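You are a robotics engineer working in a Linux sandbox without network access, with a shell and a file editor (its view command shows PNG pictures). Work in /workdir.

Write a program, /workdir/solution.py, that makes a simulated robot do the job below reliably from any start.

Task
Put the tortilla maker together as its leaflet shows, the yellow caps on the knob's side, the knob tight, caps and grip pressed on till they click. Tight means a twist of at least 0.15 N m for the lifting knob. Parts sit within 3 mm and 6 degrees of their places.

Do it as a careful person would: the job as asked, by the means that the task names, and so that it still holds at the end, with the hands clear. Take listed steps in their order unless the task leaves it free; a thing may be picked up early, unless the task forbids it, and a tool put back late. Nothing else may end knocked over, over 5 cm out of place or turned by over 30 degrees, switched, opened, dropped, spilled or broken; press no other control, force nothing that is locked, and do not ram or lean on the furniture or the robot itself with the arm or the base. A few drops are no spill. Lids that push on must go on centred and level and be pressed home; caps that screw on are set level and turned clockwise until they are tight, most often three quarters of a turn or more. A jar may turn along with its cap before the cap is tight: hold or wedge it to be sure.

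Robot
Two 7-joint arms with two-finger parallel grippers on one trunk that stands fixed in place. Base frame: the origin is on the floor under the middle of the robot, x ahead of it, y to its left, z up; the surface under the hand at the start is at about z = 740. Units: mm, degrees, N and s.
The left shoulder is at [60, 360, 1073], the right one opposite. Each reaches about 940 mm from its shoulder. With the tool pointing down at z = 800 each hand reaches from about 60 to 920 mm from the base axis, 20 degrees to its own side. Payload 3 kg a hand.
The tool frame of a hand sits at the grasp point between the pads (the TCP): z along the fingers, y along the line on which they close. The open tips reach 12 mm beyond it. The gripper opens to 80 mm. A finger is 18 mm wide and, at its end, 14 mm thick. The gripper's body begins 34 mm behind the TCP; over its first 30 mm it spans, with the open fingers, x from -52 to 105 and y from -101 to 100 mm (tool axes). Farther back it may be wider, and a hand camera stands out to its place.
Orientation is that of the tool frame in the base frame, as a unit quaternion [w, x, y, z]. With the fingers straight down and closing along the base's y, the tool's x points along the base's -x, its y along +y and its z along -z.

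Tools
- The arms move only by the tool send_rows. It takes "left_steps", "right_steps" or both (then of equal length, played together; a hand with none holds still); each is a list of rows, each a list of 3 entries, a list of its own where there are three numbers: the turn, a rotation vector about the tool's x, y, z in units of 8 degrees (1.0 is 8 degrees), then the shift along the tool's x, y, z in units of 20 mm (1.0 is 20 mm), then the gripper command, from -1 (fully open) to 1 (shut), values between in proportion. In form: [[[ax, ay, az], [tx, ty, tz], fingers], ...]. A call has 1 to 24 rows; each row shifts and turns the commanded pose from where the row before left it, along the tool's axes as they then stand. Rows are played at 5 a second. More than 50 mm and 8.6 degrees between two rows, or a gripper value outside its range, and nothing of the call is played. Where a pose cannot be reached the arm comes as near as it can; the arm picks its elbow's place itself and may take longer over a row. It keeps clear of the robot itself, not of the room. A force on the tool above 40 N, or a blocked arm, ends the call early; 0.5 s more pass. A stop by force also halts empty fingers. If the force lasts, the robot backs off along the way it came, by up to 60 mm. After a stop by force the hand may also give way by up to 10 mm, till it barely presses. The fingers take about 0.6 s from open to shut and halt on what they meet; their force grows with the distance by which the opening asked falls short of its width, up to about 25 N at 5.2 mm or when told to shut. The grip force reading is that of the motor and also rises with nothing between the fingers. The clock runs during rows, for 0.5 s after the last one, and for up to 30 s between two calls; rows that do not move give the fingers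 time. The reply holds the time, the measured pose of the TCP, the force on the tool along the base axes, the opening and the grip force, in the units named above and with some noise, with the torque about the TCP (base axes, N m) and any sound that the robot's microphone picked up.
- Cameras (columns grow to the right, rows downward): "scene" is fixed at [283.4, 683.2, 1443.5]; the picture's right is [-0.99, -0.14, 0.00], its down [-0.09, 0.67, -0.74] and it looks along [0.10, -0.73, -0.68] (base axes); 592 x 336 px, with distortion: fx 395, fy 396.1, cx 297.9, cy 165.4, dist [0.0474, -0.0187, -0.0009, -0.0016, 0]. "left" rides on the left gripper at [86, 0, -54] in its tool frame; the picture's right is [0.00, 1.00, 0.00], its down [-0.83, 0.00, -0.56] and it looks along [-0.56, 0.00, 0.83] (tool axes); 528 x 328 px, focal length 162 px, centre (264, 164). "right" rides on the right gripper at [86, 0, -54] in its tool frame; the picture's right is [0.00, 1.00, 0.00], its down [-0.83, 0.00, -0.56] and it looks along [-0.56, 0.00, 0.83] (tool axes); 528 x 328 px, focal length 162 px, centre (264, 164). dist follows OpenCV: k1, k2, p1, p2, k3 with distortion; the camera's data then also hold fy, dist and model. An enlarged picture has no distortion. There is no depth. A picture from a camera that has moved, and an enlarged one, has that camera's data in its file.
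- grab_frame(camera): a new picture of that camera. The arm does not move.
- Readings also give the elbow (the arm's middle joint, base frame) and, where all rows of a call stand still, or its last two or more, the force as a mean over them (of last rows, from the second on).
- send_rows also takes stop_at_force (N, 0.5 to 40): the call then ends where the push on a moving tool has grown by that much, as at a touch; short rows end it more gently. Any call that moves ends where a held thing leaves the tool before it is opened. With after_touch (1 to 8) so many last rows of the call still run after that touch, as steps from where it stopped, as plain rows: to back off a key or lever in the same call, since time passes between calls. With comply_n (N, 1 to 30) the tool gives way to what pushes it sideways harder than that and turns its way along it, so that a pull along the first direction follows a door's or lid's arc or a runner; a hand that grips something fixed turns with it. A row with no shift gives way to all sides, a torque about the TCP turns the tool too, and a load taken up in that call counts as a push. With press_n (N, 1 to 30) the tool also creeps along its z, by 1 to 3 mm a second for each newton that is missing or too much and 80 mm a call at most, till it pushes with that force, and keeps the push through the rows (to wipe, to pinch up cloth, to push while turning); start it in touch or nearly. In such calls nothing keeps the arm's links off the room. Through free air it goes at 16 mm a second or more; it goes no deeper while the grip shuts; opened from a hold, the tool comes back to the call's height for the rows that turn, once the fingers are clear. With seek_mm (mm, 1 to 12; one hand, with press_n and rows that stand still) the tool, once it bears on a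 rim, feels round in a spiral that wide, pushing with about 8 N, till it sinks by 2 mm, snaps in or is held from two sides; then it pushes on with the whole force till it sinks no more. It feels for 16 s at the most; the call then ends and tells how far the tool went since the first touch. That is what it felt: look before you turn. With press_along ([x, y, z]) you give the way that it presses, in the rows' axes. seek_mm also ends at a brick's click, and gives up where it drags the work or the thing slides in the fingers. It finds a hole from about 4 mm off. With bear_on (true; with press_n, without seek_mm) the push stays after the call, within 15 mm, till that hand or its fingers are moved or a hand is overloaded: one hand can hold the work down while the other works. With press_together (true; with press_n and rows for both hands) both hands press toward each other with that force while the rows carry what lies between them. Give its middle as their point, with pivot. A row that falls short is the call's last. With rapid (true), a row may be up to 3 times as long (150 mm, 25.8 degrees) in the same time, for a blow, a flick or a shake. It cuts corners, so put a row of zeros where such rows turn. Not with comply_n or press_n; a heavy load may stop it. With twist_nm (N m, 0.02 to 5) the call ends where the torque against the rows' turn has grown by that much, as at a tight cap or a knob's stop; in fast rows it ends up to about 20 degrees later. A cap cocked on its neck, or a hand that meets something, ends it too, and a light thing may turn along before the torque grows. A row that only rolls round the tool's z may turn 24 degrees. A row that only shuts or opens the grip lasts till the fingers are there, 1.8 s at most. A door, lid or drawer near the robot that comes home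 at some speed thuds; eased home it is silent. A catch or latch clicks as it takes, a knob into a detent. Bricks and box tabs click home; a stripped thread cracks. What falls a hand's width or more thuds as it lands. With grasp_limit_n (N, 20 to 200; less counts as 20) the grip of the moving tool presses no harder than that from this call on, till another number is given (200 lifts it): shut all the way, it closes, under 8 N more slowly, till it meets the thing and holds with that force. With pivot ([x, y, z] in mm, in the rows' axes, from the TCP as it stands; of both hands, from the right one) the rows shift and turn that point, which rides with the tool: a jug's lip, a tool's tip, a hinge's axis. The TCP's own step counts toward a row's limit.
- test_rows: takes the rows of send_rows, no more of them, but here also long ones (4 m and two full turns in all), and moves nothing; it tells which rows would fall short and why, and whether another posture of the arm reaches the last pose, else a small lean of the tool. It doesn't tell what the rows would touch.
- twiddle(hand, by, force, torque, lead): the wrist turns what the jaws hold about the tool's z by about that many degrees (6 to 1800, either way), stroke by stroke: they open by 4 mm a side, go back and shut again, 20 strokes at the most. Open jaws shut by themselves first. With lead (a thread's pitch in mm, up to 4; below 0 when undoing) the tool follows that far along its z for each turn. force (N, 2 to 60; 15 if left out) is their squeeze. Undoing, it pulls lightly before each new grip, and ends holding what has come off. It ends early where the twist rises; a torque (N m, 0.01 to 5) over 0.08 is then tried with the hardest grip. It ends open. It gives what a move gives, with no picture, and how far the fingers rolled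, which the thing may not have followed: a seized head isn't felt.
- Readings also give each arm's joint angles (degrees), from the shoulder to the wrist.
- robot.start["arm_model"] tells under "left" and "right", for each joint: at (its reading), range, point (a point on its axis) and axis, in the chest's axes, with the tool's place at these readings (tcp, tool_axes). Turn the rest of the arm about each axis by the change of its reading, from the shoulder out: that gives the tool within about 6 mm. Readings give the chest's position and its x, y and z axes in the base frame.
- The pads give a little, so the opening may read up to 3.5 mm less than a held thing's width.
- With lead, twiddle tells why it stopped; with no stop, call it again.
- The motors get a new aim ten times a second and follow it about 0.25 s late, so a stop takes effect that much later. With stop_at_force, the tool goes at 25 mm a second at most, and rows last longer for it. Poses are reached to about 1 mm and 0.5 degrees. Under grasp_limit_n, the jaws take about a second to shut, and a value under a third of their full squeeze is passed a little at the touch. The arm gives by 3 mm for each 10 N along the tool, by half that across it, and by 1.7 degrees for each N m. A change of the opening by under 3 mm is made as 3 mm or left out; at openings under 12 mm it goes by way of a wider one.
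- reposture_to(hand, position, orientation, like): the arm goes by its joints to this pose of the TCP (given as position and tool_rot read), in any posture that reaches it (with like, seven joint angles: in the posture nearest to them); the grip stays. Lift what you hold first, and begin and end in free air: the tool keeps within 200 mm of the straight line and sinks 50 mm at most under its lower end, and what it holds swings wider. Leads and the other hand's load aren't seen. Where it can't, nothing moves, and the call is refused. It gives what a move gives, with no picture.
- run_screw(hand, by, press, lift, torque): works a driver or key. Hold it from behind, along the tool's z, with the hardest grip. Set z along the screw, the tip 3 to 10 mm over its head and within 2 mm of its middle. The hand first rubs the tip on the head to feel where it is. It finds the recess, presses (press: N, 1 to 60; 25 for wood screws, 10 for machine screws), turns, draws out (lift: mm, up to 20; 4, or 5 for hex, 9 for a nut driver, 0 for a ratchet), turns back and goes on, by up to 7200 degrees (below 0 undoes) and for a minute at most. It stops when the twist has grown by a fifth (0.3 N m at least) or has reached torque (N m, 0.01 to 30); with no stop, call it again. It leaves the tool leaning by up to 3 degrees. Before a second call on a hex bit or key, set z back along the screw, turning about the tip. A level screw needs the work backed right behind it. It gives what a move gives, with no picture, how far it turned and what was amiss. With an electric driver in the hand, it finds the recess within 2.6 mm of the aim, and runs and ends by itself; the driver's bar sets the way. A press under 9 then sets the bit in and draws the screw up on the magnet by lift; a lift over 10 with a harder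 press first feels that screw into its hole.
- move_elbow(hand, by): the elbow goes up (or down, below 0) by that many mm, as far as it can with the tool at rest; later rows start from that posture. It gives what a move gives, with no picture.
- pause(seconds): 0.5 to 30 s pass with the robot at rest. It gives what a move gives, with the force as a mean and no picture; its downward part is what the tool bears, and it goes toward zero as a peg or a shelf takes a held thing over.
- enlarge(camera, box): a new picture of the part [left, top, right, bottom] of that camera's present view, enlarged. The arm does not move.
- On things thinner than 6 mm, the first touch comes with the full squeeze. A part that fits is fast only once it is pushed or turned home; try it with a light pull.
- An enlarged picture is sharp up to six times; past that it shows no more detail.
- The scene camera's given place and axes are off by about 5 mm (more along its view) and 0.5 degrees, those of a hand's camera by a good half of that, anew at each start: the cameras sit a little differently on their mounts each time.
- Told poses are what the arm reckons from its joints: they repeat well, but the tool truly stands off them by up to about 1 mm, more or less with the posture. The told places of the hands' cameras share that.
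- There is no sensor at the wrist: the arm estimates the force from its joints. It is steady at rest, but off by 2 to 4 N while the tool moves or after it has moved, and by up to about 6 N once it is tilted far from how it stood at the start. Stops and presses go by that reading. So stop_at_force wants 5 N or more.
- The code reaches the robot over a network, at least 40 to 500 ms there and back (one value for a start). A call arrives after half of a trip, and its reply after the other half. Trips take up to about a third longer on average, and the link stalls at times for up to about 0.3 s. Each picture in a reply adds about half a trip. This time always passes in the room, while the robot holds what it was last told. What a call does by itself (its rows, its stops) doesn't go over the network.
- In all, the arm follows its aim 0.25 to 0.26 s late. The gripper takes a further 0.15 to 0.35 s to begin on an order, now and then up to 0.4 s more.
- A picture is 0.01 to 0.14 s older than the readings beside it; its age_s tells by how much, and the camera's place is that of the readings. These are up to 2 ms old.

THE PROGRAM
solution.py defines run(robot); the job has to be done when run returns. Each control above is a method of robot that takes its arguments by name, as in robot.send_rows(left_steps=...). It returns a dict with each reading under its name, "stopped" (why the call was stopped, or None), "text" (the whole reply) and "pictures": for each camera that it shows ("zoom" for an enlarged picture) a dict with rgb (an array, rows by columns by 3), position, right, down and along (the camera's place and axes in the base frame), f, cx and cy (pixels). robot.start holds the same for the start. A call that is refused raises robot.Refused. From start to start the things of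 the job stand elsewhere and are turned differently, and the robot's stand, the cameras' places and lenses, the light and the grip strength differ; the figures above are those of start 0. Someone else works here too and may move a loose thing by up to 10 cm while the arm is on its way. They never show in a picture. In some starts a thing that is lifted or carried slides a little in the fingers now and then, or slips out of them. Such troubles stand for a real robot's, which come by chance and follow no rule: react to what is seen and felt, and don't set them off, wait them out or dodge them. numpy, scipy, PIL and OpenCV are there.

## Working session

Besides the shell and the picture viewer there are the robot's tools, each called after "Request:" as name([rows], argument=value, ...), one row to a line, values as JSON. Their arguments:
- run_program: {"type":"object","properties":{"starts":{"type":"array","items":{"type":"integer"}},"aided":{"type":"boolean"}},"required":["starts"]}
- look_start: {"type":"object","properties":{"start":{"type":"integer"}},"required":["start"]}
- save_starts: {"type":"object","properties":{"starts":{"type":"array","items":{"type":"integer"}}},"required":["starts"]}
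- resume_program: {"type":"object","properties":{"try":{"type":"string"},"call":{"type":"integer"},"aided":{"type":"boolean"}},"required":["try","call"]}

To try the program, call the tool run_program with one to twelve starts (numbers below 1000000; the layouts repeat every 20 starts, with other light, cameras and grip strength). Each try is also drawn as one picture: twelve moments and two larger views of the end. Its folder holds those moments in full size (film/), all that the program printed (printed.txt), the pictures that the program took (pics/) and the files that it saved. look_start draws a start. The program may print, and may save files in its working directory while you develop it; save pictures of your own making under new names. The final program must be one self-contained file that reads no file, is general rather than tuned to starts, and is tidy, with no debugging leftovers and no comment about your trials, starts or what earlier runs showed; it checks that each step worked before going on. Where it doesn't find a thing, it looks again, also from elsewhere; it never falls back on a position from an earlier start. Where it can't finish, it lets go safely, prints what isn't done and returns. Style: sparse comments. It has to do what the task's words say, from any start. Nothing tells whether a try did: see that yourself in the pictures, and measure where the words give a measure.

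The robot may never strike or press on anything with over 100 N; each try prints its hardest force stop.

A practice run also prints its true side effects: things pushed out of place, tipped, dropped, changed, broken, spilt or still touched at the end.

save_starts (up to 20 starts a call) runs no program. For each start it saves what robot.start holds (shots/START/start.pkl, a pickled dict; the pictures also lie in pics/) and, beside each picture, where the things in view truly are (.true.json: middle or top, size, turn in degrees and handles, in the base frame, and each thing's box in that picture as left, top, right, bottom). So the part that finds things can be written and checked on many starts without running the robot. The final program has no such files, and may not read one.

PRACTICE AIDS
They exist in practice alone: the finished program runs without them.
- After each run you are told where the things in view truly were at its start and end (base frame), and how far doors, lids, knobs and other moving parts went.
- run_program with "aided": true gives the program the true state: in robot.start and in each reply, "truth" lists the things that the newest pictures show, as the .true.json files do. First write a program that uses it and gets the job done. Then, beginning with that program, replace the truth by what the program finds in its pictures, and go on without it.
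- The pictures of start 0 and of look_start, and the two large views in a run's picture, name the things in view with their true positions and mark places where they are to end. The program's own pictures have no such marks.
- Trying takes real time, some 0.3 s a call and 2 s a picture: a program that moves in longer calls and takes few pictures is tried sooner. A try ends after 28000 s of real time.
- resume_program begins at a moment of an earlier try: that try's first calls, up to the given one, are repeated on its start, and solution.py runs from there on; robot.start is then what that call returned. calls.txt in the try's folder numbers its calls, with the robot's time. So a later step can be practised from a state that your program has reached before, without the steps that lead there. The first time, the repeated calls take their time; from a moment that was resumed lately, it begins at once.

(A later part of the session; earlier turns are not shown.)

Request:
run_program(starts=[232,233,234,235,236,237,238,239], aided=true)

```text
start 232: the program ran to its end; ended at 1152 s after 882 calls; force stops 0; side effects: none; picture: runs/050_start232/film.png
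truly, at the start (base frame, mm): tortilla maker base middle [714.0, -122.0, 752.0], turned -101.0 degrees; press liner middle [733.0, -350.0, 751.0], turned -68.0 degrees; short press post middle [526.0, -26.0, 773.0], turned -130.0 degrees; short press post middle [659.0, 305.0, 773.0], turned -150.0 degrees; tall press post middle [595.0, 25.0, 785.0], turned 140.0 degrees; tall press post middle [512.0, 263.0, 755.0], turned 1.0 degrees; pressing plate middle [762.0, 123.0, 762.0], turned -92.0 degrees; press lever middle [749.0, 237.0, 751.0], turned -90.0 degrees; hinge pin middle [516.0, -313.0, 755.0], turned 0.0 degrees; hinge pin middle [556.0, -313.0, 755.0], turned 0.0 degrees; lifting knob middle [891.0, -438.0, 754.0], turned 46.0 degrees; pin cap middle [514.0, -403.0, 755.0], turned -1.0 degrees; pin cap middle [554.0, -404.0, 755.0], turned -1.0 degrees; lever grip middle [597.0, -353.0, 759.0], turned -1.0 degrees; pin rest middle [558.0, -352.0, 747.0], turned -91.0 degrees; post holder middle [535.0, 104.0, 750.0], turned -87.0 degrees
truly, at the end (base frame, mm): tortilla maker base middle [635.0, -120.0, 752.0], turned -103.0 degrees; press liner middle [633.0, -134.0, 771.0], turned -103.0 degrees; short press post middle [730.0, -168.0, 781.0], turned -102.0 degrees; short press post middle [741.0, -117.0, 781.0], turned 78.0 degrees; tall press post middle [529.0, -123.0, 793.0], turned -103.0 degrees; tall press post middle [540.0, -72.0, 793.0], turned -103.0 degrees; pressing plate middle [707.0, -25.0, 798.0], turned -95.0 degrees; press lever middle [749.0, 237.0, 751.0], turned -90.0 degrees; hinge pin middle [516.0, -313.0, 755.0], turned -1.0 degrees; hinge pin middle [556.0, -313.0, 755.0], turned -1.0 degrees; lifting knob middle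 [891.0, -438.0, 754.0], turned 46.0 degrees; pin cap middle [514.0, -403.0, 755.0], turned -1.0 degrees; pin cap middle [554.0, -404.0, 755.0], turned -1.0 degrees; lever grip middle [597.0, -353.0, 759.0], turned -1.0 degrees
truly, parts that move: brown carton right bottom flap turns from 90 (shut) to 0 (open) degrees: -0 at the start, -0 to -0 on the way, -0 at the end
plate: the plate is nowhere to be seen.
plate: the plate is nowhere to be seen.
plate: the plate is nowhere to be seen.

start 233: the program ran to its end; ended at 1087 s after 793 calls; force stops 0; side effects: none; picture: runs/050_start233/film.png
truly, at the start (base frame, mm): tortilla maker base middle [570.0, -109.0, 752.0], turned -86.0 degrees; press liner middle [672.0, -357.0, 751.0], turned -173.0 degrees; short press post middle [396.0, -201.0, 773.0], turned 90.0 degrees; short press post middle [363.0, 20.0, 773.0], turned 53.0 degrees; tall press post middle [370.0, 88.0, 785.0], turned 15.0 degrees; tall press post middle [454.0, 257.0, 785.0], turned 114.0 degrees; pressing plate middle [643.0, 108.0, 762.0], turned -90.0 degrees; press lever middle [635.0, 269.0, 751.0], turned -102.0 degrees; hinge pin middle [420.0, -311.0, 755.0], turned 4.0 degrees; hinge pin middle [460.0, -308.0, 755.0], turned 4.0 degrees; lifting knob middle [472.0, -515.0, 754.0], turned 169.0 degrees; pin cap middle [425.0, -401.0, 755.0], turned 4.0 degrees; pin cap middle [465.0, -399.0, 755.0], turned 4.0 degrees; lever grip middle [503.0, -344.0, 759.0], turned 4.0 degrees; pin rest middle [464.0, -347.0, 747.0], turned -86.0 degrees; post holder middle [430.0, 97.0, 750.0], turned -90.0 degrees
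truly, at the end (base frame, mm): tortilla maker base middle [570.0, -109.0, 752.0], turned -86.0 degrees; press liner middle [571.0, -123.0, 771.0], turned -86.0 degrees; short press post middle [674.0, -128.0, 781.0], turned 94.0 degrees; short press post middle [736.0, -105.0, 755.0], turned 43.0 degrees; tall press post middle [370.0, 88.0, 785.0], turned 15.0 degrees; tall press post middle [454.0, 257.0, 785.0], turned 114.0 degrees; pressing plate middle [643.0, 108.0, 762.0], turned -90.0 degrees; press lever middle [635.0, 269.0, 751.0], turned -102.0 degrees; hinge pin middle [420.0, -311.0, 755.0], turned 4.0 degrees; hinge pin middle [460.0, -308.0, 755.0], turned 4.0 degrees; lifting knob middle [472.0, -515.0, 754.0], turned 169.0 degrees; pin cap middle [425.0, -401.0, 755.0], turned 4.0 degrees; pin cap middle [465.0, -399.0, 755.0], turned 4.0 degrees; lever grip middle [503.0, -344.0, 759.0], turned 4.0 degrees
truly, parts that move: brown carton right bottom flap turns from 90 (shut) to 0 (open) degrees: -0 at the start, -0 to -0 on the way, -0 at the end
second short post: no way to bring the short post to its place.
second short post: no way to bring the short post to its place.
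second short post: no way to bring the short post to its place.
second short post: no way to bring the short post to its place.
second short post: no way to bring the short post to its place.
second short post: no way to bring the short post to its place.
second short post: no way to bring the short post to its place.
second short post: no way to bring the short post to its place.
Not done: the second short post, the first tall post, the second tall

start 234: the program ran to its end; ended at 1968 s after 1297 calls; force stops 0; side effects: none; picture: runs/050_start234/film.png
truly, at the start (base frame, mm): tortilla maker base middle [548.0, -140.0, 752.0], turned -88.0 degrees; press liner middle [698.0, -350.0, 751.0], turned -93.0 degrees; short press post middle [382.0, 64.0, 773.0], turned 56.0 degrees; short press post middle [345.0, 170.0, 773.0], turned 23.0 degrees; tall press post middle [466.0, -16.0, 785.0], turned -41.0 degrees; tall press post middle [377.0, -171.0, 785.0], turned 113.0 degrees; pressing plate middle [604.0, 89.0, 762.0], turned -92.0 degrees; press lever middle [602.0, 287.0, 751.0], turned -116.0 degrees; hinge pin middle [388.0, -342.0, 755.0], turned -4.0 degrees; hinge pin middle [428.0, -345.0, 755.0], turned -4.0 degrees; lifting knob middle [485.0, -533.0, 754.0], turned 45.0 degrees; pin cap middle [380.0, -432.0, 755.0], turned -4.0 degrees; pin cap middle [420.0, -435.0, 755.0], turned -4.0 degrees; lever grip middle [466.0, -386.0, 759.0], turned -4.0 degrees; pin rest middle [427.0, -383.0, 747.0], turned -94.0 degrees; post holder middle [430.0, 97.0, 750.0], turned -90.0 degrees
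truly, at the end (base frame, mm): tortilla maker base middle [548.0, -140.0, 752.0], turned -88.0 degrees; press liner middle [549.0, -154.0, 771.0], turned -89.0 degrees; short press post middle [652.0, -164.0, 781.0], turned 92.0 degrees; short press post middle [651.0, -112.0, 781.0], turned 92.0 degrees; tall press post middle [444.0, -117.0, 793.0], turned 92.0 degrees; tall press post middle [446.0, -169.0, 793.0], turned 91.0 degrees; pressing plate middle [577.0, -96.0, 818.0], turned -89.0 degrees; press lever middle [602.0, 287.0, 751.0], turned -116.0 degrees; hinge pin middle [388.0, -342.0, 755.0], turned -4.0 degrees; hinge pin middle [428.0, -345.0, 755.0], turned -4.0 degrees; lifting knob middle [485.0, -533.0, 754.0], turned 45.0 degrees; pin cap middle [380.0, -432.0, 755.0], turned -4.0 degrees; pin cap middle [420.0, -435.0, 755.0], turned -4.0 degrees; lever grip middle [466.0, -386.0, 759.0], turned -4.0 degrees
truly, parts that move: brown carton right bottom flap turns from 90 (shut) to 0 (open) degrees: -0 at the start, -0 to -0 on the way, -0 at the end
first short post: the short post does not lie as it did.
first short post: the right arm did not arrive (stopped in row 3 (righ
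second short post: no way to bring the short post to its place.
second short post: the short post does not lie as it did.
second short post: no way to bring the short post to its place.
second tall post: the tall post is nowhere to be seen.
second tall post: no way to bring the tall post to its place.
plate: the plate is nowhere to be seen.
plate: the plate is nowhere to be seen.
plate: the plate is nowhere to be seen.

start 235: the program ran to its end; ended at 95 s after 82 calls; force stops 0; side effects: none; picture: runs/050_start235/film.png
truly, at the start (base frame, mm): tortilla maker base middle [667.0, -90.0, 752.0], turned -89.0 degrees; press liner middle [731.0, -293.0, 751.0], turned -77.0 degrees; short press post middle [456.0, 80.0, 773.0], turned -67.0 degrees; short press post middle [586.0, 269.0, 773.0], turned -79.0 degrees; tall press post middle [473.0, -84.0, 785.0], turned 171.0 degrees; tall press post middle [488.0, -15.0, 785.0], turned -4.0 degrees; pressing plate middle [740.0, 118.0, 762.0], turned -99.0 degrees; press lever middle [792.0, 301.0, 751.0], turned -83.0 degrees; hinge pin middle [479.0, -281.0, 755.0], turned 12.0 degrees; hinge pin middle [518.0, -273.0, 755.0], turned 12.0 degrees; lifting knob middle [668.0, -440.0, 754.0], turned -163.0 degrees; pin cap middle [495.0, -370.0, 755.0], turned 11.0 degrees; pin cap middle [535.0, -362.0, 755.0], turned 11.0 degrees; lever grip middle [566.0, -303.0, 759.0], turned 11.0 degrees; pin rest middle [528.0, -310.0, 747.0], turned -79.0 degrees; post holder middle [530.0, 147.0, 750.0], turned -90.0 degrees
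truly, at the end (base frame, mm): tortilla maker base middle [667.0, -90.0, 752.0], turned -89.0 degrees; press liner middle [731.0, -293.0, 751.0], turned -77.0 degrees; short press post middle [456.0, 80.0, 773.0], turned -67.0 degrees; short press post middle [586.0, 269.0, 773.0], turned -79.0 degrees; tall press post middle [473.0, -84.0, 785.0], turned 171.0 degrees; tall press post middle [488.0, -15.0, 785.0], turned -4.0 degrees; pressing plate middle [740.0, 118.0, 762.0], turned -99.0 degrees; press lever middle [792.0, 301.0, 751.0], turned -83.0 degrees; hinge pin middle [479.0, -281.0, 755.0], turned 12.0 degrees; hinge pin middle [518.0, -273.0, 755.0], turned 12.0 degrees; lifting knob middle [668.0, -440.0, 754.0], turned -163.0 degrees; pin cap middle [495.0, -370.0, 755.0], turned 11.0 degrees; pin cap middle [535.0, -362.0, 755.0], turned 11.0 degrees; lever grip middle [566.0, -303.0, 759.0], turned 11.0 degrees
Setback with finding the parts: the left camera does not show its fing
Setback with finding the parts: the left camera does not show its fing
Setback with finding the parts: the left camera does not show its fing
Setback with finding the parts: the left camera does not show its fing
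Setback with finding the parts: the left camera does not show its fing
Setback with finding the parts: the left camera does not show its fing
Setback with finding the parts: the left camera does not show its fing
Setback with finding the parts: the left camera does not show its fing
Setback with finding the parts: the left camera does not show its fing
Not done: finding the parts, the liner, the first short post, drawing

start 236: the program ran to its end; ended at 2424 s after 1561 calls; force stops 0; side effects: none; picture: runs/050_start236/film.png
truly, at the start (base frame, mm): tortilla maker base middle [670.0, -78.0, 752.0], turned -90.0 degrees; press liner middle [734.0, -386.0, 751.0], turned -175.0 degrees; short press post middle [612.0, 79.0, 750.0], turned 17.0 degrees; short press post middle [475.0, 46.0, 773.0], turned 124.0 degrees; tall press post middle [491.0, 163.0, 785.0], turned 133.0 degrees; tall press post middle [510.0, -47.0, 785.0], turned 100.0 degrees; pressing plate middle [754.0, 118.0, 762.0], turned -89.0 degrees; press lever middle [768.0, 304.0, 751.0], turned -115.0 degrees; hinge pin middle [517.0, -249.0, 755.0], turned 4.0 degrees; hinge pin middle [557.0, -247.0, 755.0], turned 4.0 degrees; lifting knob middle [475.0, -481.0, 754.0], turned 32.0 degrees; pin cap middle [522.0, -340.0, 755.0], turned 4.0 degrees; pin cap middle [562.0, -337.0, 755.0], turned 4.0 degrees; lever grip middle [601.0, -283.0, 759.0], turned 4.0 degrees; post holder middle [552.0, 134.0, 750.0], turned -88.0 degrees; pin rest middle [562.0, -285.0, 747.0], turned -86.0 degrees
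truly, at the end (base frame, mm): tortilla maker base middle [636.0, -79.0, 752.0], turned -90.0 degrees; press liner middle [637.0, -94.0, 771.0], turned -90.0 degrees; short press post middle [739.0, -106.0, 781.0], turned 89.0 degrees; short press post middle [739.0, -54.0, 781.0], turned -90.0 degrees; tall press post middle [533.0, -106.0, 793.0], turned 90.0 degrees; tall press post middle [533.0, -52.0, 793.0], turned -90.0 degrees; pressing plate middle [651.0, -79.0, 786.0], turned -91.0 degrees; press lever middle [660.0, -92.0, 827.0], turned -1.0 degrees; hinge pin middle [738.0, -76.0, 797.0], turned -178.0 degrees; hinge pin middle [557.0, -247.0, 755.0], turned 4.0 degrees; lifting knob middle [584.0, -133.0, 798.0], turned 85.0 degrees; pin cap middle [522.0, -340.0, 755.0], turned 4.0 degrees; pin cap middle [562.0, -337.0, 755.0], turned 4.0 degrees; lever grip middle [601.0, -283.0, 759.0], turned 4.0 degrees
liner: the fingers missed the liner.
first short post: the short post does not lie as it did.
lever: the lever is nowhere to be seen.
lever: the lever is nowhere to be seen.
lever: the lever is nowhere to be seen.

start 237: the program ran to its end; ended at 2864 s after 1969 calls; force stops 0; side effects: none; picture: runs/050_start237/film.png
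truly, at the start (base frame, mm): tortilla maker base middle [396.0, -76.0, 752.0], turned -95.0 degrees; press liner middle [537.0, -383.0, 751.0], turned -105.0 degrees; short press post middle [579.0, -72.0, 773.0], turned -95.0 degrees; short press post middle [205.0, 260.0, 773.0], turned -98.0 degrees; tall press post middle [217.0, 41.0, 785.0], turned -59.0 degrees; tall press post middle [601.0, 356.0, 785.0], turned -47.0 degrees; pressing plate middle [497.0, 154.0, 762.0], turned -98.0 degrees; press lever middle [331.0, 324.0, 751.0], turned -89.0 degrees; hinge pin middle [293.0, -265.0, 755.0], turned -6.0 degrees; hinge pin middle [333.0, -270.0, 755.0], turned -6.0 degrees; lifting knob middle [230.0, -164.0, 754.0], turned 155.0 degrees; pin cap middle [281.0, -355.0, 755.0], turned -7.0 degrees; pin cap middle [321.0, -360.0, 755.0], turned -7.0 degrees; lever grip middle [369.0, -313.0, 759.0], turned -7.0 degrees; pin rest middle [330.0, -308.0, 747.0], turned -97.0 degrees; tortilla maker leaflet middle [743.0, -33.0, 873.0], turned -89.0 degrees
truly, at the end (base frame, mm): tortilla maker base middle [396.0, -76.0, 752.0], turned -95.0 degrees; press liner middle [395.0, -90.0, 771.0], turned -94.0 degrees; short press post middle [501.0, -59.0, 781.0], turned -95.0 degrees; short press post middle [497.0, -110.0, 781.0], turned 86.0 degrees; tall press post middle [295.0, -42.0, 793.0], turned -95.0 degrees; tall press post middle [291.0, -94.0, 793.0], turned 86.0 degrees; pressing plate middle [411.0, -77.0, 786.0], turned -95.0 degrees; press lever middle [423.0, -55.0, 836.0], turned -91.0 degrees; hinge pin middle [499.0, -82.0, 796.0], turned 176.0 degrees; hinge pin middle [473.0, 7.0, 781.0], turned -79.0 degrees; lifting knob middle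 [341.0, -126.0, 798.0], turned 134.0 degrees; pin cap middle [281.0, -355.0, 755.0], turned -7.0 degrees; pin cap middle [321.0, -360.0, 755.0], turned -7.0 degrees; lever grip middle [369.0, -313.0, 759.0], turned -7.0 degrees
Setback with finding the parts: the right camera does not show its fin
Setback with finding the parts: the right camera does not show its fin
first short post: the short post slipped out of the fingers.
second short post: the fingers missed the short post.
second tall post: the tall post is nowhere to be seen.
second tall post: the tall post slipped out of the fingers.
second tall post: the tall post is nowhere to be seen.
plate's pin: the pin slipped out of the fingers.
knob: the knob does not lie as it did.
lever: the lever is nowhere to be seen.
lever: the lever is nowhere to be seen.
lever: the lever is nowhere to be seen.

start 238: the program ran to its end; ended at 1411 s after 1257 calls; force stops 0; side effects: none; picture: runs/050_start238/film.png
truly, at the start (base frame, mm): tortilla maker base middle [631.0, -56.0, 752.0], turned 92.0 degrees; press liner middle [741.0, -256.0, 751.0], turned -82.0 degrees; short press post middle [465.0, 102.0, 773.0], turned -131.0 degrees; short press post middle [775.0, 356.0, 773.0], turned 178.0 degrees; tall press post middle [807.0, -114.0, 785.0], turned -144.0 degrees; tall press post middle [472.0, 225.0, 785.0], turned 157.0 degrees; pressing plate middle [691.0, 166.0, 762.0], turned -94.0 degrees; press lever middle [698.0, 287.0, 751.0], turned -90.0 degrees; hinge pin middle [516.0, -245.0, 755.0], turned 9.0 degrees; hinge pin middle [555.0, -240.0, 755.0], turned 9.0 degrees; lifting knob middle [686.0, -414.0, 754.0], turned -32.0 degrees; pin cap middle [527.0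, -335.0, 755.0], turned 8.0 degrees; pin cap middle [567.0, -330.0, 755.0], turned 8.0 degrees; lever grip middle [602.0, -272.0, 759.0], turned 8.0 degrees; pin rest middle [563.0, -278.0, 747.0], turned -82.0 degrees; post holder middle [530.0, 147.0, 750.0], turned -90.0 degrees
truly, at the end (base frame, mm): tortilla maker base middle [632.0, -56.0, 752.0], turned 92.0 degrees; press liner middle [631.0, -42.0, 771.0], turned 92.0 degrees; short press post middle [528.0, -33.0, 781.0], turned -89.0 degrees; short press post middle [529.0, -84.0, 781.0], turned 92.0 degrees; tall press post middle [808.0, -27.0, 755.0], turned 36.0 degrees; tall press post middle [734.0, -27.0, 793.0], turned 91.0 degrees; pressing plate middle [691.0, 166.0, 762.0], turned -94.0 degrees; press lever middle [698.0, 287.0, 751.0], turned -90.0 degrees; hinge pin middle [516.0, -245.0, 755.0], turned 9.0 degrees; hinge pin middle [555.0, -240.0, 755.0], turned 9.0 degrees; lifting knob middle [686.0, -414.0, 754.0], turned -32.0 degrees; pin cap middle [527.0, -335.0, 755.0], turned 8.0 degrees; pin cap middle [567.0, -330.0, 755.0], turned 8.0 degrees; lever grip middle [602.0, -272.0, 759.0], turned 8.0 degrees
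first short post: the short post slipped out of the fingers.
second short post: the short post slipped out of the fingers.
second short post: the short post slipped out of the fingers.
second short post: the left arm did not arrive (None).
second short post: the left arm did not arrive (None).
second tall post: no way to bring the tall post to its place.
second tall post: no way to bring the tall post to its place.
second tall post: no way to bring the tall post to its place.
second tall post: no way to bring the tall post to its place.
second tall post: no way to bring the tall post to its place.
second tall post: no way to bring the tall post to its place.
second tall post: no way to bring the tall post to its place.
second tall post: no way to bring the tall post to its place.
second tall post: no way to bring the tall post to its place.
Not done: the second tall post, drawing the base into reach, the plate

start 239: the program ran to its end; ended at 1900 s after 1503 calls; force stops 0; side effects: none; picture: runs/050_start239/film.png
truly, at the start (base frame, mm): tortilla maker base middle [469.0, -113.0, 752.0], turned -92.0 degrees; press liner middle [649.0, -465.0, 751.0], turned -51.0 degrees; short press post middle [283.0, -45.0, 773.0], turned 99.0 degrees; short press post middle [516.0, 310.0, 773.0], turned -111.0 degrees; tall press post middle [297.0, -90.0, 785.0], turned -144.0 degrees; tall press post middle [502.0, 356.0, 785.0], turned 180.0 degrees; pressing plate middle [527.0, 113.0, 762.0], turned -82.0 degrees; press lever middle [508.0, 240.0, 751.0], turned -89.0 degrees; hinge pin middle [304.0, -316.0, 755.0], turned 3.0 degrees; hinge pin middle [344.0, -315.0, 755.0], turned 3.0 degrees; lifting knob middle [380.0,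 -533.0, 754.0], turned -107.0 degrees; pin cap middle [307.0, -407.0, 755.0], turned 2.0 degrees; pin cap middle [347.0, -405.0, 755.0], turned 2.0 degrees; lever grip middle [387.0, -351.0, 759.0], turned 2.0 degrees; post holder middle [330.0, 97.0, 750.0], turned -90.0 degrees; tortilla maker leaflet middle [768.0, -36.0, 873.0], turned -91.0 degrees
truly, at the end (base frame, mm): tortilla maker base middle [468.0, -113.0, 752.0], turned -92.0 degrees; press liner middle [468.0, -126.0, 771.0], turned -91.0 degrees; short press post middle [570.0, -143.0, 781.0], turned 88.0 degrees; short press post middle [572.0, -90.0, 781.0], turned -92.0 degrees; tall press post middle [365.0, -136.0, 793.0], turned 88.0 degrees; tall press post middle [366.0, -84.0, 793.0], turned 88.0 degrees; pressing plate middle [484.0, -114.0, 786.0], turned -93.0 degrees; press lever middle [500.0, -81.0, 835.0], turned -92.0 degrees; hinge pin middle [526.0, 35.0, 747.0], turned 12.0 degrees; hinge pin middle [571.0, -113.0, 797.0], turned -176.0 degrees; lifting knob middle [415.0, -166.0, 798.0], turned 60.0 degrees; pin cap middle [307.0, -407.0, 755.0], turned 2.0 degrees; pin cap middle [347.0, -405.0, 755.0], turned 2.0 degrees; lever grip middle [387.0, -351.0, 759.0], turned 2.0 degrees; red tape gun middle [446.0, 467.0, 769.0], turned -5.0 degrees
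second tall post: no free way for the right arm.
knob: the knob does not lie as it did.
lever: the lever is nowhere to be seen.
lever: the lever is nowhere to be seen.
lever: the lever is nowhere to be seen.
```

```bash
cd /workdir && ls && ls runs | tail -12 && ls runs/050_start235 && cat runs/050_start235/log.txt | head -60 && wc -l src/*
```

```text
build.sh
dev
pics
runs
shots
solution.py
src
start0
view
049_start229
049_start230
049_start231
050_start232
050_start233
050_start234
050_start235
050_start236
050_start237
050_start238
050_start239
plan
calls.txt
cp_0.pkl
cp_f17.pkl
cp_f26.pkl
cp_f35.pkl
cp_f44.pkl
cp_f53.pkl
cp_f62.pkl
cp_f7.pkl
cp_f71.pkl
cp_f80.pkl
film
film.png
log.txt
pics
printed.txt
raw.txt
solution.py
[0 0s r0] CHECKPOINT 0
[7 7s r7] mount left [-0.36 -0.16 -0.06 -0.08  0.21 -0.06  0.    0.    0.    0.    0.    0.  ] 0.29 None []
[7 7s r7] FAILED Failed('the left camera does not show its fingers') 
  Traceback (most recent call last):
    File "solution.py", line 2309, in persist
      step(world, *arguments)
      ~~~~^^^^^^^^^^^^^^^^^^^
    File "solution.py", line 2243, in get_ready
      arm.calibrate()
      ~~~~~~~~~~~~~^^
    File "solution.py", line 1205, in calibrate
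      self.fit_mount()
      ~~~~~~~~~~~~~~^^
    File "solution.py", line 1223, in fit_mount
      raise Failed(f"the {self.side} camera does not show its fingers")
  <run_path>.Failed: the left camera does not show its fingers
  
[7 7s r7] CHECKPOINT f7
[17 20s r16] mount left [-0.11 -0.94  0.11 -0.29 -0.04 -0.45  0.    0.    0.    0.    0.    0.  ] 0.29 None []
[17 20s r16] FAILED Failed('the left camera does not show its fingers') 
  Traceback (most recent call last):
    File "solution.py", line 2309, in persist
      step(world, *arguments)
      ~~~~^^^^^^^^^^^^^^^^^^^
    File "solution.py", line 2243, in get_ready
      arm.calibrate()
      ~~~~~~~~~~~~~^^
    File "solution.py", line 1205, in calibrate
      self.fit_mount()
      ~~~~~~~~~~~~~~^^
    File "solution.py", line 1223, in fit_mount
      raise Failed(f"the {self.side} camera does not show its fingers")
  <run_path>.Failed: the left camera does not show its fingers
  
[17 20s r16] CHECKPOINT f17
[26 30s r23] mount left [-0.83 -1.09  0.2  -0.36  0.2  -0.65  0.    0.    0.    0.    0.    0.  ] 0.30 None []
[26 30s r23] FAILED Failed('the left camera does not show its fingers') 
  Traceback (most recent call last):
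    File "solution.py", line 2309, in persist
      step(world, *arguments)
      ~~~~^^^^^^^^^^^^^^^^^^^
    File "solution.py", line 2243, in get_ready
      arm.calibrate()
      ~~~~~~~~~~~~~^^
    File "solution.py", line 1205, in calibrate
      self.fit_mount()
      ~~~~~~~~~~~~~~^^
    File "solution.py", line 1223, in fit_mount
      raise Failed(f"the {self.side} camera does not show its fingers")
  <run_path>.Failed: the left camera does not show its fingers
  
[26 30s r23] CHECKPOINT f26
[35 40s r30] mount left [-0.09 -0.9   0.3  -0.29 -0.12 -0.5   0.    0.    0.    0.    0.    0.  ] 0.29 None []
[35 40s r30] FAILED Failed('the left camera does not show its fingers') 
  Traceback (most recent call last):
    File "solution.py", line 2309, in persist
      step(world, *arguments)
      ~~~~^^^^^^^^^^^^^^^^^^^
    File "solution.py", line 2243, in get_ready
      arm.calibrate()
  2333 total
```

```bash
cd /workdir && cat src/f_arm.py
```

```text
# ---------------------------------------------------------------- an arm

class World:
    """The link to the robot, its newest readings and the things that it knows of."""

    def __init__(self, robot):
        self.robot = robot
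        self.state = dict(robot.start)
        self.things = []
        self.area = None
        self.heights = [TABLE]  # of the base's underside, as measured so far
        self.sways = itertools.cycle((0, 30, -25))  # each survey looks from other places
        self.heard = ""
        self.misses = []  # the arms and poses of grasps that came to nothing
        self.arms = {side: Arm(self, side) for side in HANDS}

    def call(self, control, **arguments):
        reply = getattr(self.robot, control)(**arguments)
        self.state.update(reply)
        self.heard += reply["text"]
        for arm in self.arms.values():
            if arm.held and arm.gap < 2.5:
                thing, arm.held = arm.held, None
                thing.pose = arm.pose @ arm.hold
                arm.aim = arm.pose
                if min(t.clearance(thing.points) for t in self.assembly) > 0:
                    self.forget(thing)
                raise Failed(f"the {thing.kind} slipped out of the fingers")
        return reply

    def play(self, paths, **options):
        """Sends each arm through its poses. Returns why it stopped early, if it did."""
        for first in range(0, max(map(len, paths.values())), 24):
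            steps = {arm.side + "_steps": arm.rows(path[first:first + 24]) for arm, path in paths.items()}
            stopped = self.call("send_rows", **steps, **options)["stopped"]
            if stopped or "press_n" in options:
                for arm in paths:
                    arm.aim = arm.pose
                return stopped
        return None

    def forget(self, thing):
        """Leaves the thing as a mere obstacle, to be sought anew in the next survey."""
        self.things[self.things.index(thing)] = Thing("clutter", thing.pose, thing.shape)

    def all(self, kind):
        return [t for t in self.things if t.kind == kind]

    def around(self, ignore=()):
        held = [arm.held for arm in self.arms.values()]
        return [t for t in self.things if t not in held and t not in ignore]

    def loose(self, kind):
        return [t for t in self.all(kind) if not t.seated]

    @property
    def base(self):
        return self.all("base")[0]

    @property
    def assembly(self):
        return [self.base] + [t for t in self.things if t.seated]

    def carry(self, move):
        for thing in self.assembly:
            thing.pose = move @ thing.pose

    def clearance(self, points, radii=0.0, ignore=()):
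        centre = points.mean(0)
        reach = (np.linalg.norm(points - centre, axis=1) + radii).max() + 40
        close = [t for t in self.around(ignore) if t.is_within(reach, centre)]
        return min([40, float((points[:, 2] - radii).min()) - TABLE] + [t.clearance(points, radii) for t in close])


class Arm:
    def __init__(self, world, side):
        self.world, self.side = world, side
        start = world.state
        self.chain = Chain(start["arm_model"][side], frame(start["chest position"], start["chest axes"]))
        self.aim = self.pose
        self.opening = 80.0
        self.held = self.hold = self.origin = self.entry = self.tint = None
        self.told_mount = self.mount = inv(self.pose) @ told_pose(start["pictures"][side])
        self.wide, self.pad_shots = start["pictures"][side], []
        self.home = pinch((450, 370 * SIDE[side], TABLE + 460))
        self.home_joints = self.chain.solve(self.home)[0]

    def read(self, name):
        return np.array(self.world.state[f"{self.side}_{name}"], float)

    @property
    def pose(self):
        T = shift(self.read("position"))
        T[:3, :3] = Rotation.from_quat(np.roll(self.read("tool_rot"), -1)).as_matrix()
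        return T

    @property
    def gap(self):
        return float(self.read("finger_gap"))

    @property
    def other(self):
        return self.world.arms[OTHER[self.side]]

    @property
    def is_parked(self):
        return distance(self.aim, self.home) < 30

    def rows(self, path):
        rows = []
        for T in path:
            step, self.aim = inv(self.aim) @ T, T
            rows.append([(rotvec(step) / 8).tolist(), (step[:3, 3] / 20).tolist(), 1 - self.opening / 40])
        return rows

    def path(self, T, speed):
        count = max(distance(self.aim, T) / (speed / 5), angle(self.aim, T) / 7, 1)
        return between(self.aim, T, int(np.ceil(count)))

    def line(self, T, speed=150, **options):
        return self.world.play({self: self.path(T, speed)}, **options)

    def go(self, T, speed=150, **options):
        """A straight move that must not meet anything."""
        stopped = self.line(T, speed, **options)
        if stopped or distance(self.pose, T) > 8 or angle(self.pose, T) > 4:
            self.aim = self.pose
            raise Failed(f"the {self.side} arm did not arrive ({stopped})")

    def rest(self):
        return self.world.play({self: [self.aim]})

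    def fingers(self, opening):
        if opening != self.opening:
            self.opening = float(opening)
            if self.rest():  # a stop halts the fingers too
                self.rest()

    def bear(self, thing, entry=None):
        """Notes that the thing now moves with the hand. entry is the hand's pose at which it is clear of the work."""
        self.held, self.hold, self.entry, self.origin = thing, inv(self.aim) @ thing.pose, entry, thing.pose

    def links(self, q):
        """Balls that cover the wrist and the forearm."""
        T, elbow, wrist = self.chain.forward(q)
        centres = np.vstack([apply(T, [(0, 0, -150), (0, 0, -200), (0, 0, -250)]), np.linspace(wrist, elbow, 7)])
        return centres, np.array([48] * 3 + [72] * 6 + [105])

    def room(self, T):
        """How far the hand at T stays from everything on the table."""
        return self.world.clearance(apply(T, hand_shape(round(self.gap)).skin))

    def link_room(self, q):
        """How far the arm stays from the things and from the other arm."""
        return np.array([self.world.clearance(*self.links(q)), self.apart(q, self.other.read("joint angles"))])

    def effort(self, T, opening, ignore=(), beside=None):
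        """How awkward and how tight the pose is; infinite where it can't be taken."""
        def tightness(points, radii):
            room = self.world.clearance(points, radii, ignore)
            return 3 / room if room > 0.8 else np.inf

        pieces = hand_shape(round(opening)).pieces
        cost = tightness(apply(T, np.vstack(pieces[:6])), 0)
        q, awkward = self.chain.solve(T, passes=1) if np.isfinite(cost) else (None, 0)
        apart = 0 if q is None else self.apart(q, self.other.home_joints if beside is None else beside)
        if apart < 15:
            return np.inf
        centres, sizes = self.links(q)
        cost += tightness(apply(T, np.vstack(pieces[6:])), 2) + tightness(centres, sizes + 10)
        return cost + awkward + max(0, -SIDE[self.side] * T[1, 3]) / 200 + 30 / (apart - 10) - 1

    def apart(self, q, other_q):
        """The room between the two arms."""
        tools, balls = [], []
        for arm, joints in ((self, q), (self.other, other_q)):
            tools.append(Thing("hand", arm.chain.forward(joints)[0], hand_shape(30)))
            balls.append(arm.links(joints))
        (a, ra), (b, rb) = balls
        return min((np.linalg.norm(a[:, None] - b, axis=2) - ra[:, None] - rb).min(), tools[0].clearance(b, rb),
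                   tools[1].clearance(a, ra), tools[0].clearance(tools[1].points[::3]))

    def is_free(self, q0, q1, margin=14):
        """Whether the way between two postures, swung or straight, is clear. The links need no more room than they have now."""
        count = int(np.ceil(np.abs(q1 - q0).max() / 2.5)) + 1
        straight = np.linspace(*(self.chain.forward(q)[0][:3, 3] for q in (q0, q1)), count)
        needed = np.minimum(self.link_room(self.read("joint angles")) - 5, margin)
        for q, point in zip(np.linspace(q0, q1, count), straight):
            swung = self.chain.forward(q)[0]
            for T in (swung, shift(point - swung[:3, 3]) @ swung):
                if self.room(T) < margin or self.held and self.world.clearance(apply(T @ self.hold, self.held.shape.skin)) < margin:
                    return False
            if (self.link_room(q) < needed).any():
                return False
        return True

    def lifted(self, T, height):
        """A pose above T, drawn away from the shoulder, the wall and the table's edge where they are close."""
        out = (T[:3, 3] - self.chain.shoulder) * (1, 1, 0)
        way = unit(out) * np.clip(370 - np.linalg.norm(out), 0, height) + height * Z
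        if self.world.area is not None:
            inward = np.clip(self.world.area[0] + (90, 110) - T[:2, 3], 0, (2 * height, height / 2))
            way[:2] = max(way[0], inward[0]), way[1] + inward[1]
        return shift(way) @ T

    def perches(self, T, q):
        """The poses in free air that a straight move reaches from T, with their distances and postures."""
        def reached(pose, margin):
            there = self.chain.solve(pose, q)[0]
            free = there is not None and self.is_free(there, there) and self.is_free(q, there, margin)
            return [(distance(pose, T), pose, there)] if free else []

        found = [(0, T, q)] if self.is_free(q, q) else []
        for height in (25, 50, 80, 120, 170, 230):
            found += reached(self.lifted(T, height), 3) or reached(raised(T, height), -np.inf)
        for x, size in itertools.product((-1, 1), (25, 50)) if not self.other.is_parked else ():
            found += reached(shift(x * size, SIDE[self.side] * size, size) @ T, 3)
        return found

    def route(self, T):
        """The pose to rise to, the postures to swing through, and the pose from which to come down to T."""
        goal = self.chain.solve(T)[0]
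        if goal is None:
            raise Failed(f"a place is out of the {self.side} arm's reach")
        aside = lambda q, x, y: [self.chain.solve(shift(x, y * SIDE[self.side], 0) @ self.chain.forward(q)[0], q)[0]]
        detours = (lambda a, b: [], lambda a, b: aside((a + b) / 2, -80, 0), lambda a, b: aside(b, -30, 150),
                   lambda a, b: aside(a, -30, 150), lambda a, b: [np.r_[self.home_joints[:6], (a[6] + b[6]) / 2]])
        starts = self.perches(self.aim, self.read("joint angles"))
        if not starts:
            return self.lifted(self.aim, 40), None, None
        options = itertools.product(range(len(detours)), starts, self.perches(T, goal))
        length = lambda k, start, end: 25 * k * (k + 2) + start[0] + end[0] + max(start[0], end[0])
        for k, (_, first, a), (_, last, b) in sorted(options, key=lambda option: length(*option)):
            stops = detours[k](a, b) + [b]
            if stops[0] is not None and all(self.is_free(*leg) for leg in zip([a] + stops, stops)):
                return first, stops, last
        raise Failed(f"no free way for the {self.side} arm")

    def travel(self, T):
        for _ in range(4):
            first, stops, last = self.route(T)
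            if first is self.aim:
                break
            self.go(first)
        else:
            raise Failed(f"no free way for the {self.side} arm")
        for q in stops[:-1]:
            self.swing(self.chain.forward(q)[0], q)
        self.swing(last, stops[-1])
        if last is not T:
            self.go(T, 100)

    def swing(self, T, q):
        quaternion = np.roll(Rotation.from_matrix(T[:3, :3]).as_quat(), 1)
        try:
            stopped = self.world.call("reposture_to", hand=self.side, position=T[:3, 3].tolist(),
                                      orientation=quaternion.tolist(), like=q.tolist())["stopped"]
        except self.world.robot.Refused:
            now, start, path = self.read("joint angles"), self.aim, []
            for pose in [self.chain.forward(p)[0] for p in np.linspace(now, q, 12)[1:-1]] + [T]:
                path += self.path(pose, 150)
                self.aim = pose
            self.aim = start
            stopped = self.world.play({self: path})
        self.aim = T
        if stopped or distance(self.pose, T) > 8 or angle(self.pose, T) > 4:
            self.aim = self.pose
            raise Failed(f"the {self.side} arm did not arrive ({stopped})")

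    def park(self):
        if not self.is_parked:
            self.travel(self.home)

    def picture(self, points=None, box=None):
        """The camera's picture, enlarged to a box or to what holds the points (tool frame)."""
        size = np.array(self.wide["rgb"].shape[1::-1])
        if box is None:
            uv = np.clip(View(self.wide, self.mount).project(points), 0, size)
            half = size / 2 * np.clip(((np.ptp(uv, axis=0) + 12) / size).max(), 1 / 6, 1)
            middle = np.clip((uv.min(0) + uv.max(0)) / 2, half, size - half)
            box = np.r_[middle - half, middle + half] / np.tile(size, 2)
        pixels = [int(round(v)) for v in np.tile(size, 2) * box]
        return self.world.robot.enlarge(camera=self.side, box=pixels)["pictures"]["zoom"]

    def look(self, points=None, box=None):
        """A view of the points (base frame), or of a share of the whole picture."""
        picture = self.picture(None if points is None else apply(inv(self.pose), points), box)
        tool = told_pose(picture) @ inv(self.told_mount)
        view = View(picture, tool @ self.mount, Thing("hand", tool, hand_shape(round(self.gap))))
        view.tint = self.tint
        return view

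    def calibrate(self):
        """Finds where the camera truly sits on the hand, from the finger pads at two openings."""
        self.mount, self.pad_shots = self.told_mount, []
        for opening in (80, 26):
            self.fingers(opening)
            pads = pad_shape(self.gap)
            if not self.pad_shots:
                view = View(self.picture([(0, -70, -15), (0, 70, 25)]), self.mount)
                moves = moves_about(self.mount, span(8, 1), span(8, 1), span(15, 1.5), 0, 0, 0)
                found = fit([view], pads, moves[np.argmax(sweep([view], pads, np.eye(4), moves, 0.6))],
                            (3, 3, 3, 0, 0, 1), (1.5, 1, 0.5), axes=self.mount)[0]
                self.mount = inv(found) @ self.mount
            halves = np.array_split(pads.edges[:, :3], 2)
            self.pad_shots += [(View(self.picture(half), self.mount), pads) for half in halves]
        self.fit_mount()

    def fit_mount(self, views=(), thing=None):
        """Fits the camera's place to the pads, and its aim to views of one thing from several sides."""
        shots = self.pad_shots + [(view, thing.shape) for view in views]

        def placed(view, v):
            in_tool = inv(view.hand.pose) @ thing.pose @ motion(v[6:]) if view.hand else np.eye(4)
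            return view.pose @ inv(self.mount @ motion(v)) @ in_tool

        x, sigma = np.zeros(12), np.array([3, 3, 3, 0.5, 0.5, 0.5, 9, 9, 9, 0.01, 0.01, 3])
        for reach in (1.2, 0.8, 0.5, 0.3, 0.25):
            traces = [{**t, "weight": t["weight"] * (0.1 if view.hand else 1)} for view, shape in shots
                      for t in trace_all([view], shape, placed(view, x), reach * (5 if view.hand else 1))]
            x = robust_step(lambda v: np.concatenate([misses([t], placed(t["view"], v)) for t in traces]), x, sigma, traces)
        score = np.mean([support([view], pads, placed(view, x), tolerance=0.2) for view, pads in self.pad_shots])
        log("mount", self.side, x, score, thing and (thing.pose @ motion(x[6:]))[:3, 3], [round(support([v], thing.shape, placed(v, x)), 2) for v in views])  # DEV
        if score < 0.6:
            raise Failed(f"the {self.side} camera does not show its fingers")
        self.mount = self.mount @ motion(x)
```

```bash
cd /workdir && ls runs/050_start235/pics | head -20; head -12 runs/050_start235/calls.txt | cut -c1-200; cat dev/pics.py; grep -h "mount" runs/04[1-9]*/log.txt runs/050*/log.txt | grep None | awk '{print $(NF-2)}' | sort -n | uniq -c
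```

```text
000_left.json
000_left.png
000_right.json
000_right.png
000_scene.json
000_scene.png
002_zoom.json
002_zoom.png
003_zoom.json
003_zoom.png
004_zoom.json
004_zoom.png
007_zoom.json
007_zoom.png
008_zoom.json
008_zoom.png
014_zoom.json
014_zoom.png
015_zoom.json
015_zoom.png
1 2.3 s reposture_to
2 2.8 s enlarge
3 3.8 s enlarge
4 4.5 s enlarge
5 6.8 s send_rows
6 7.3 s enlarge
7 8.0 s enlarge
8 9.5 s send_rows
9 10.7 s send_rows
10 12.9 s reposture_to
11 15.1 s send_rows
12 15.6 s enlarge
import sys,cv2,numpy as np,glob,os
run=sys.argv[1]; ims=[]
for n in sys.argv[2:]:
    f=f'/workdir/runs/{run}/pics/{int(n):03d}_zoom.png'
    im=cv2.imread(f); im=cv2.resize(im,(528,328)); cv2.putText(im,n,(5,20),0,.7,(0,0,255),2); ims.append(im)
while len(ims)%3: ims.append(np.zeros_like(ims[0]))
cv2.imwrite('/workdir/view/out.png',np.vstack([np.hstack(ims[i:i+3]) for i in range(0,len(ims),3)]))
      1 0.27
      7 0.29
      2 0.30
      1 0.34
      1 0.84
      1 0.85
      1 0.93
      1 0.95
      2 0.96
      8 0.97
     21 0.98
     36 0.99
     45 1.00
```

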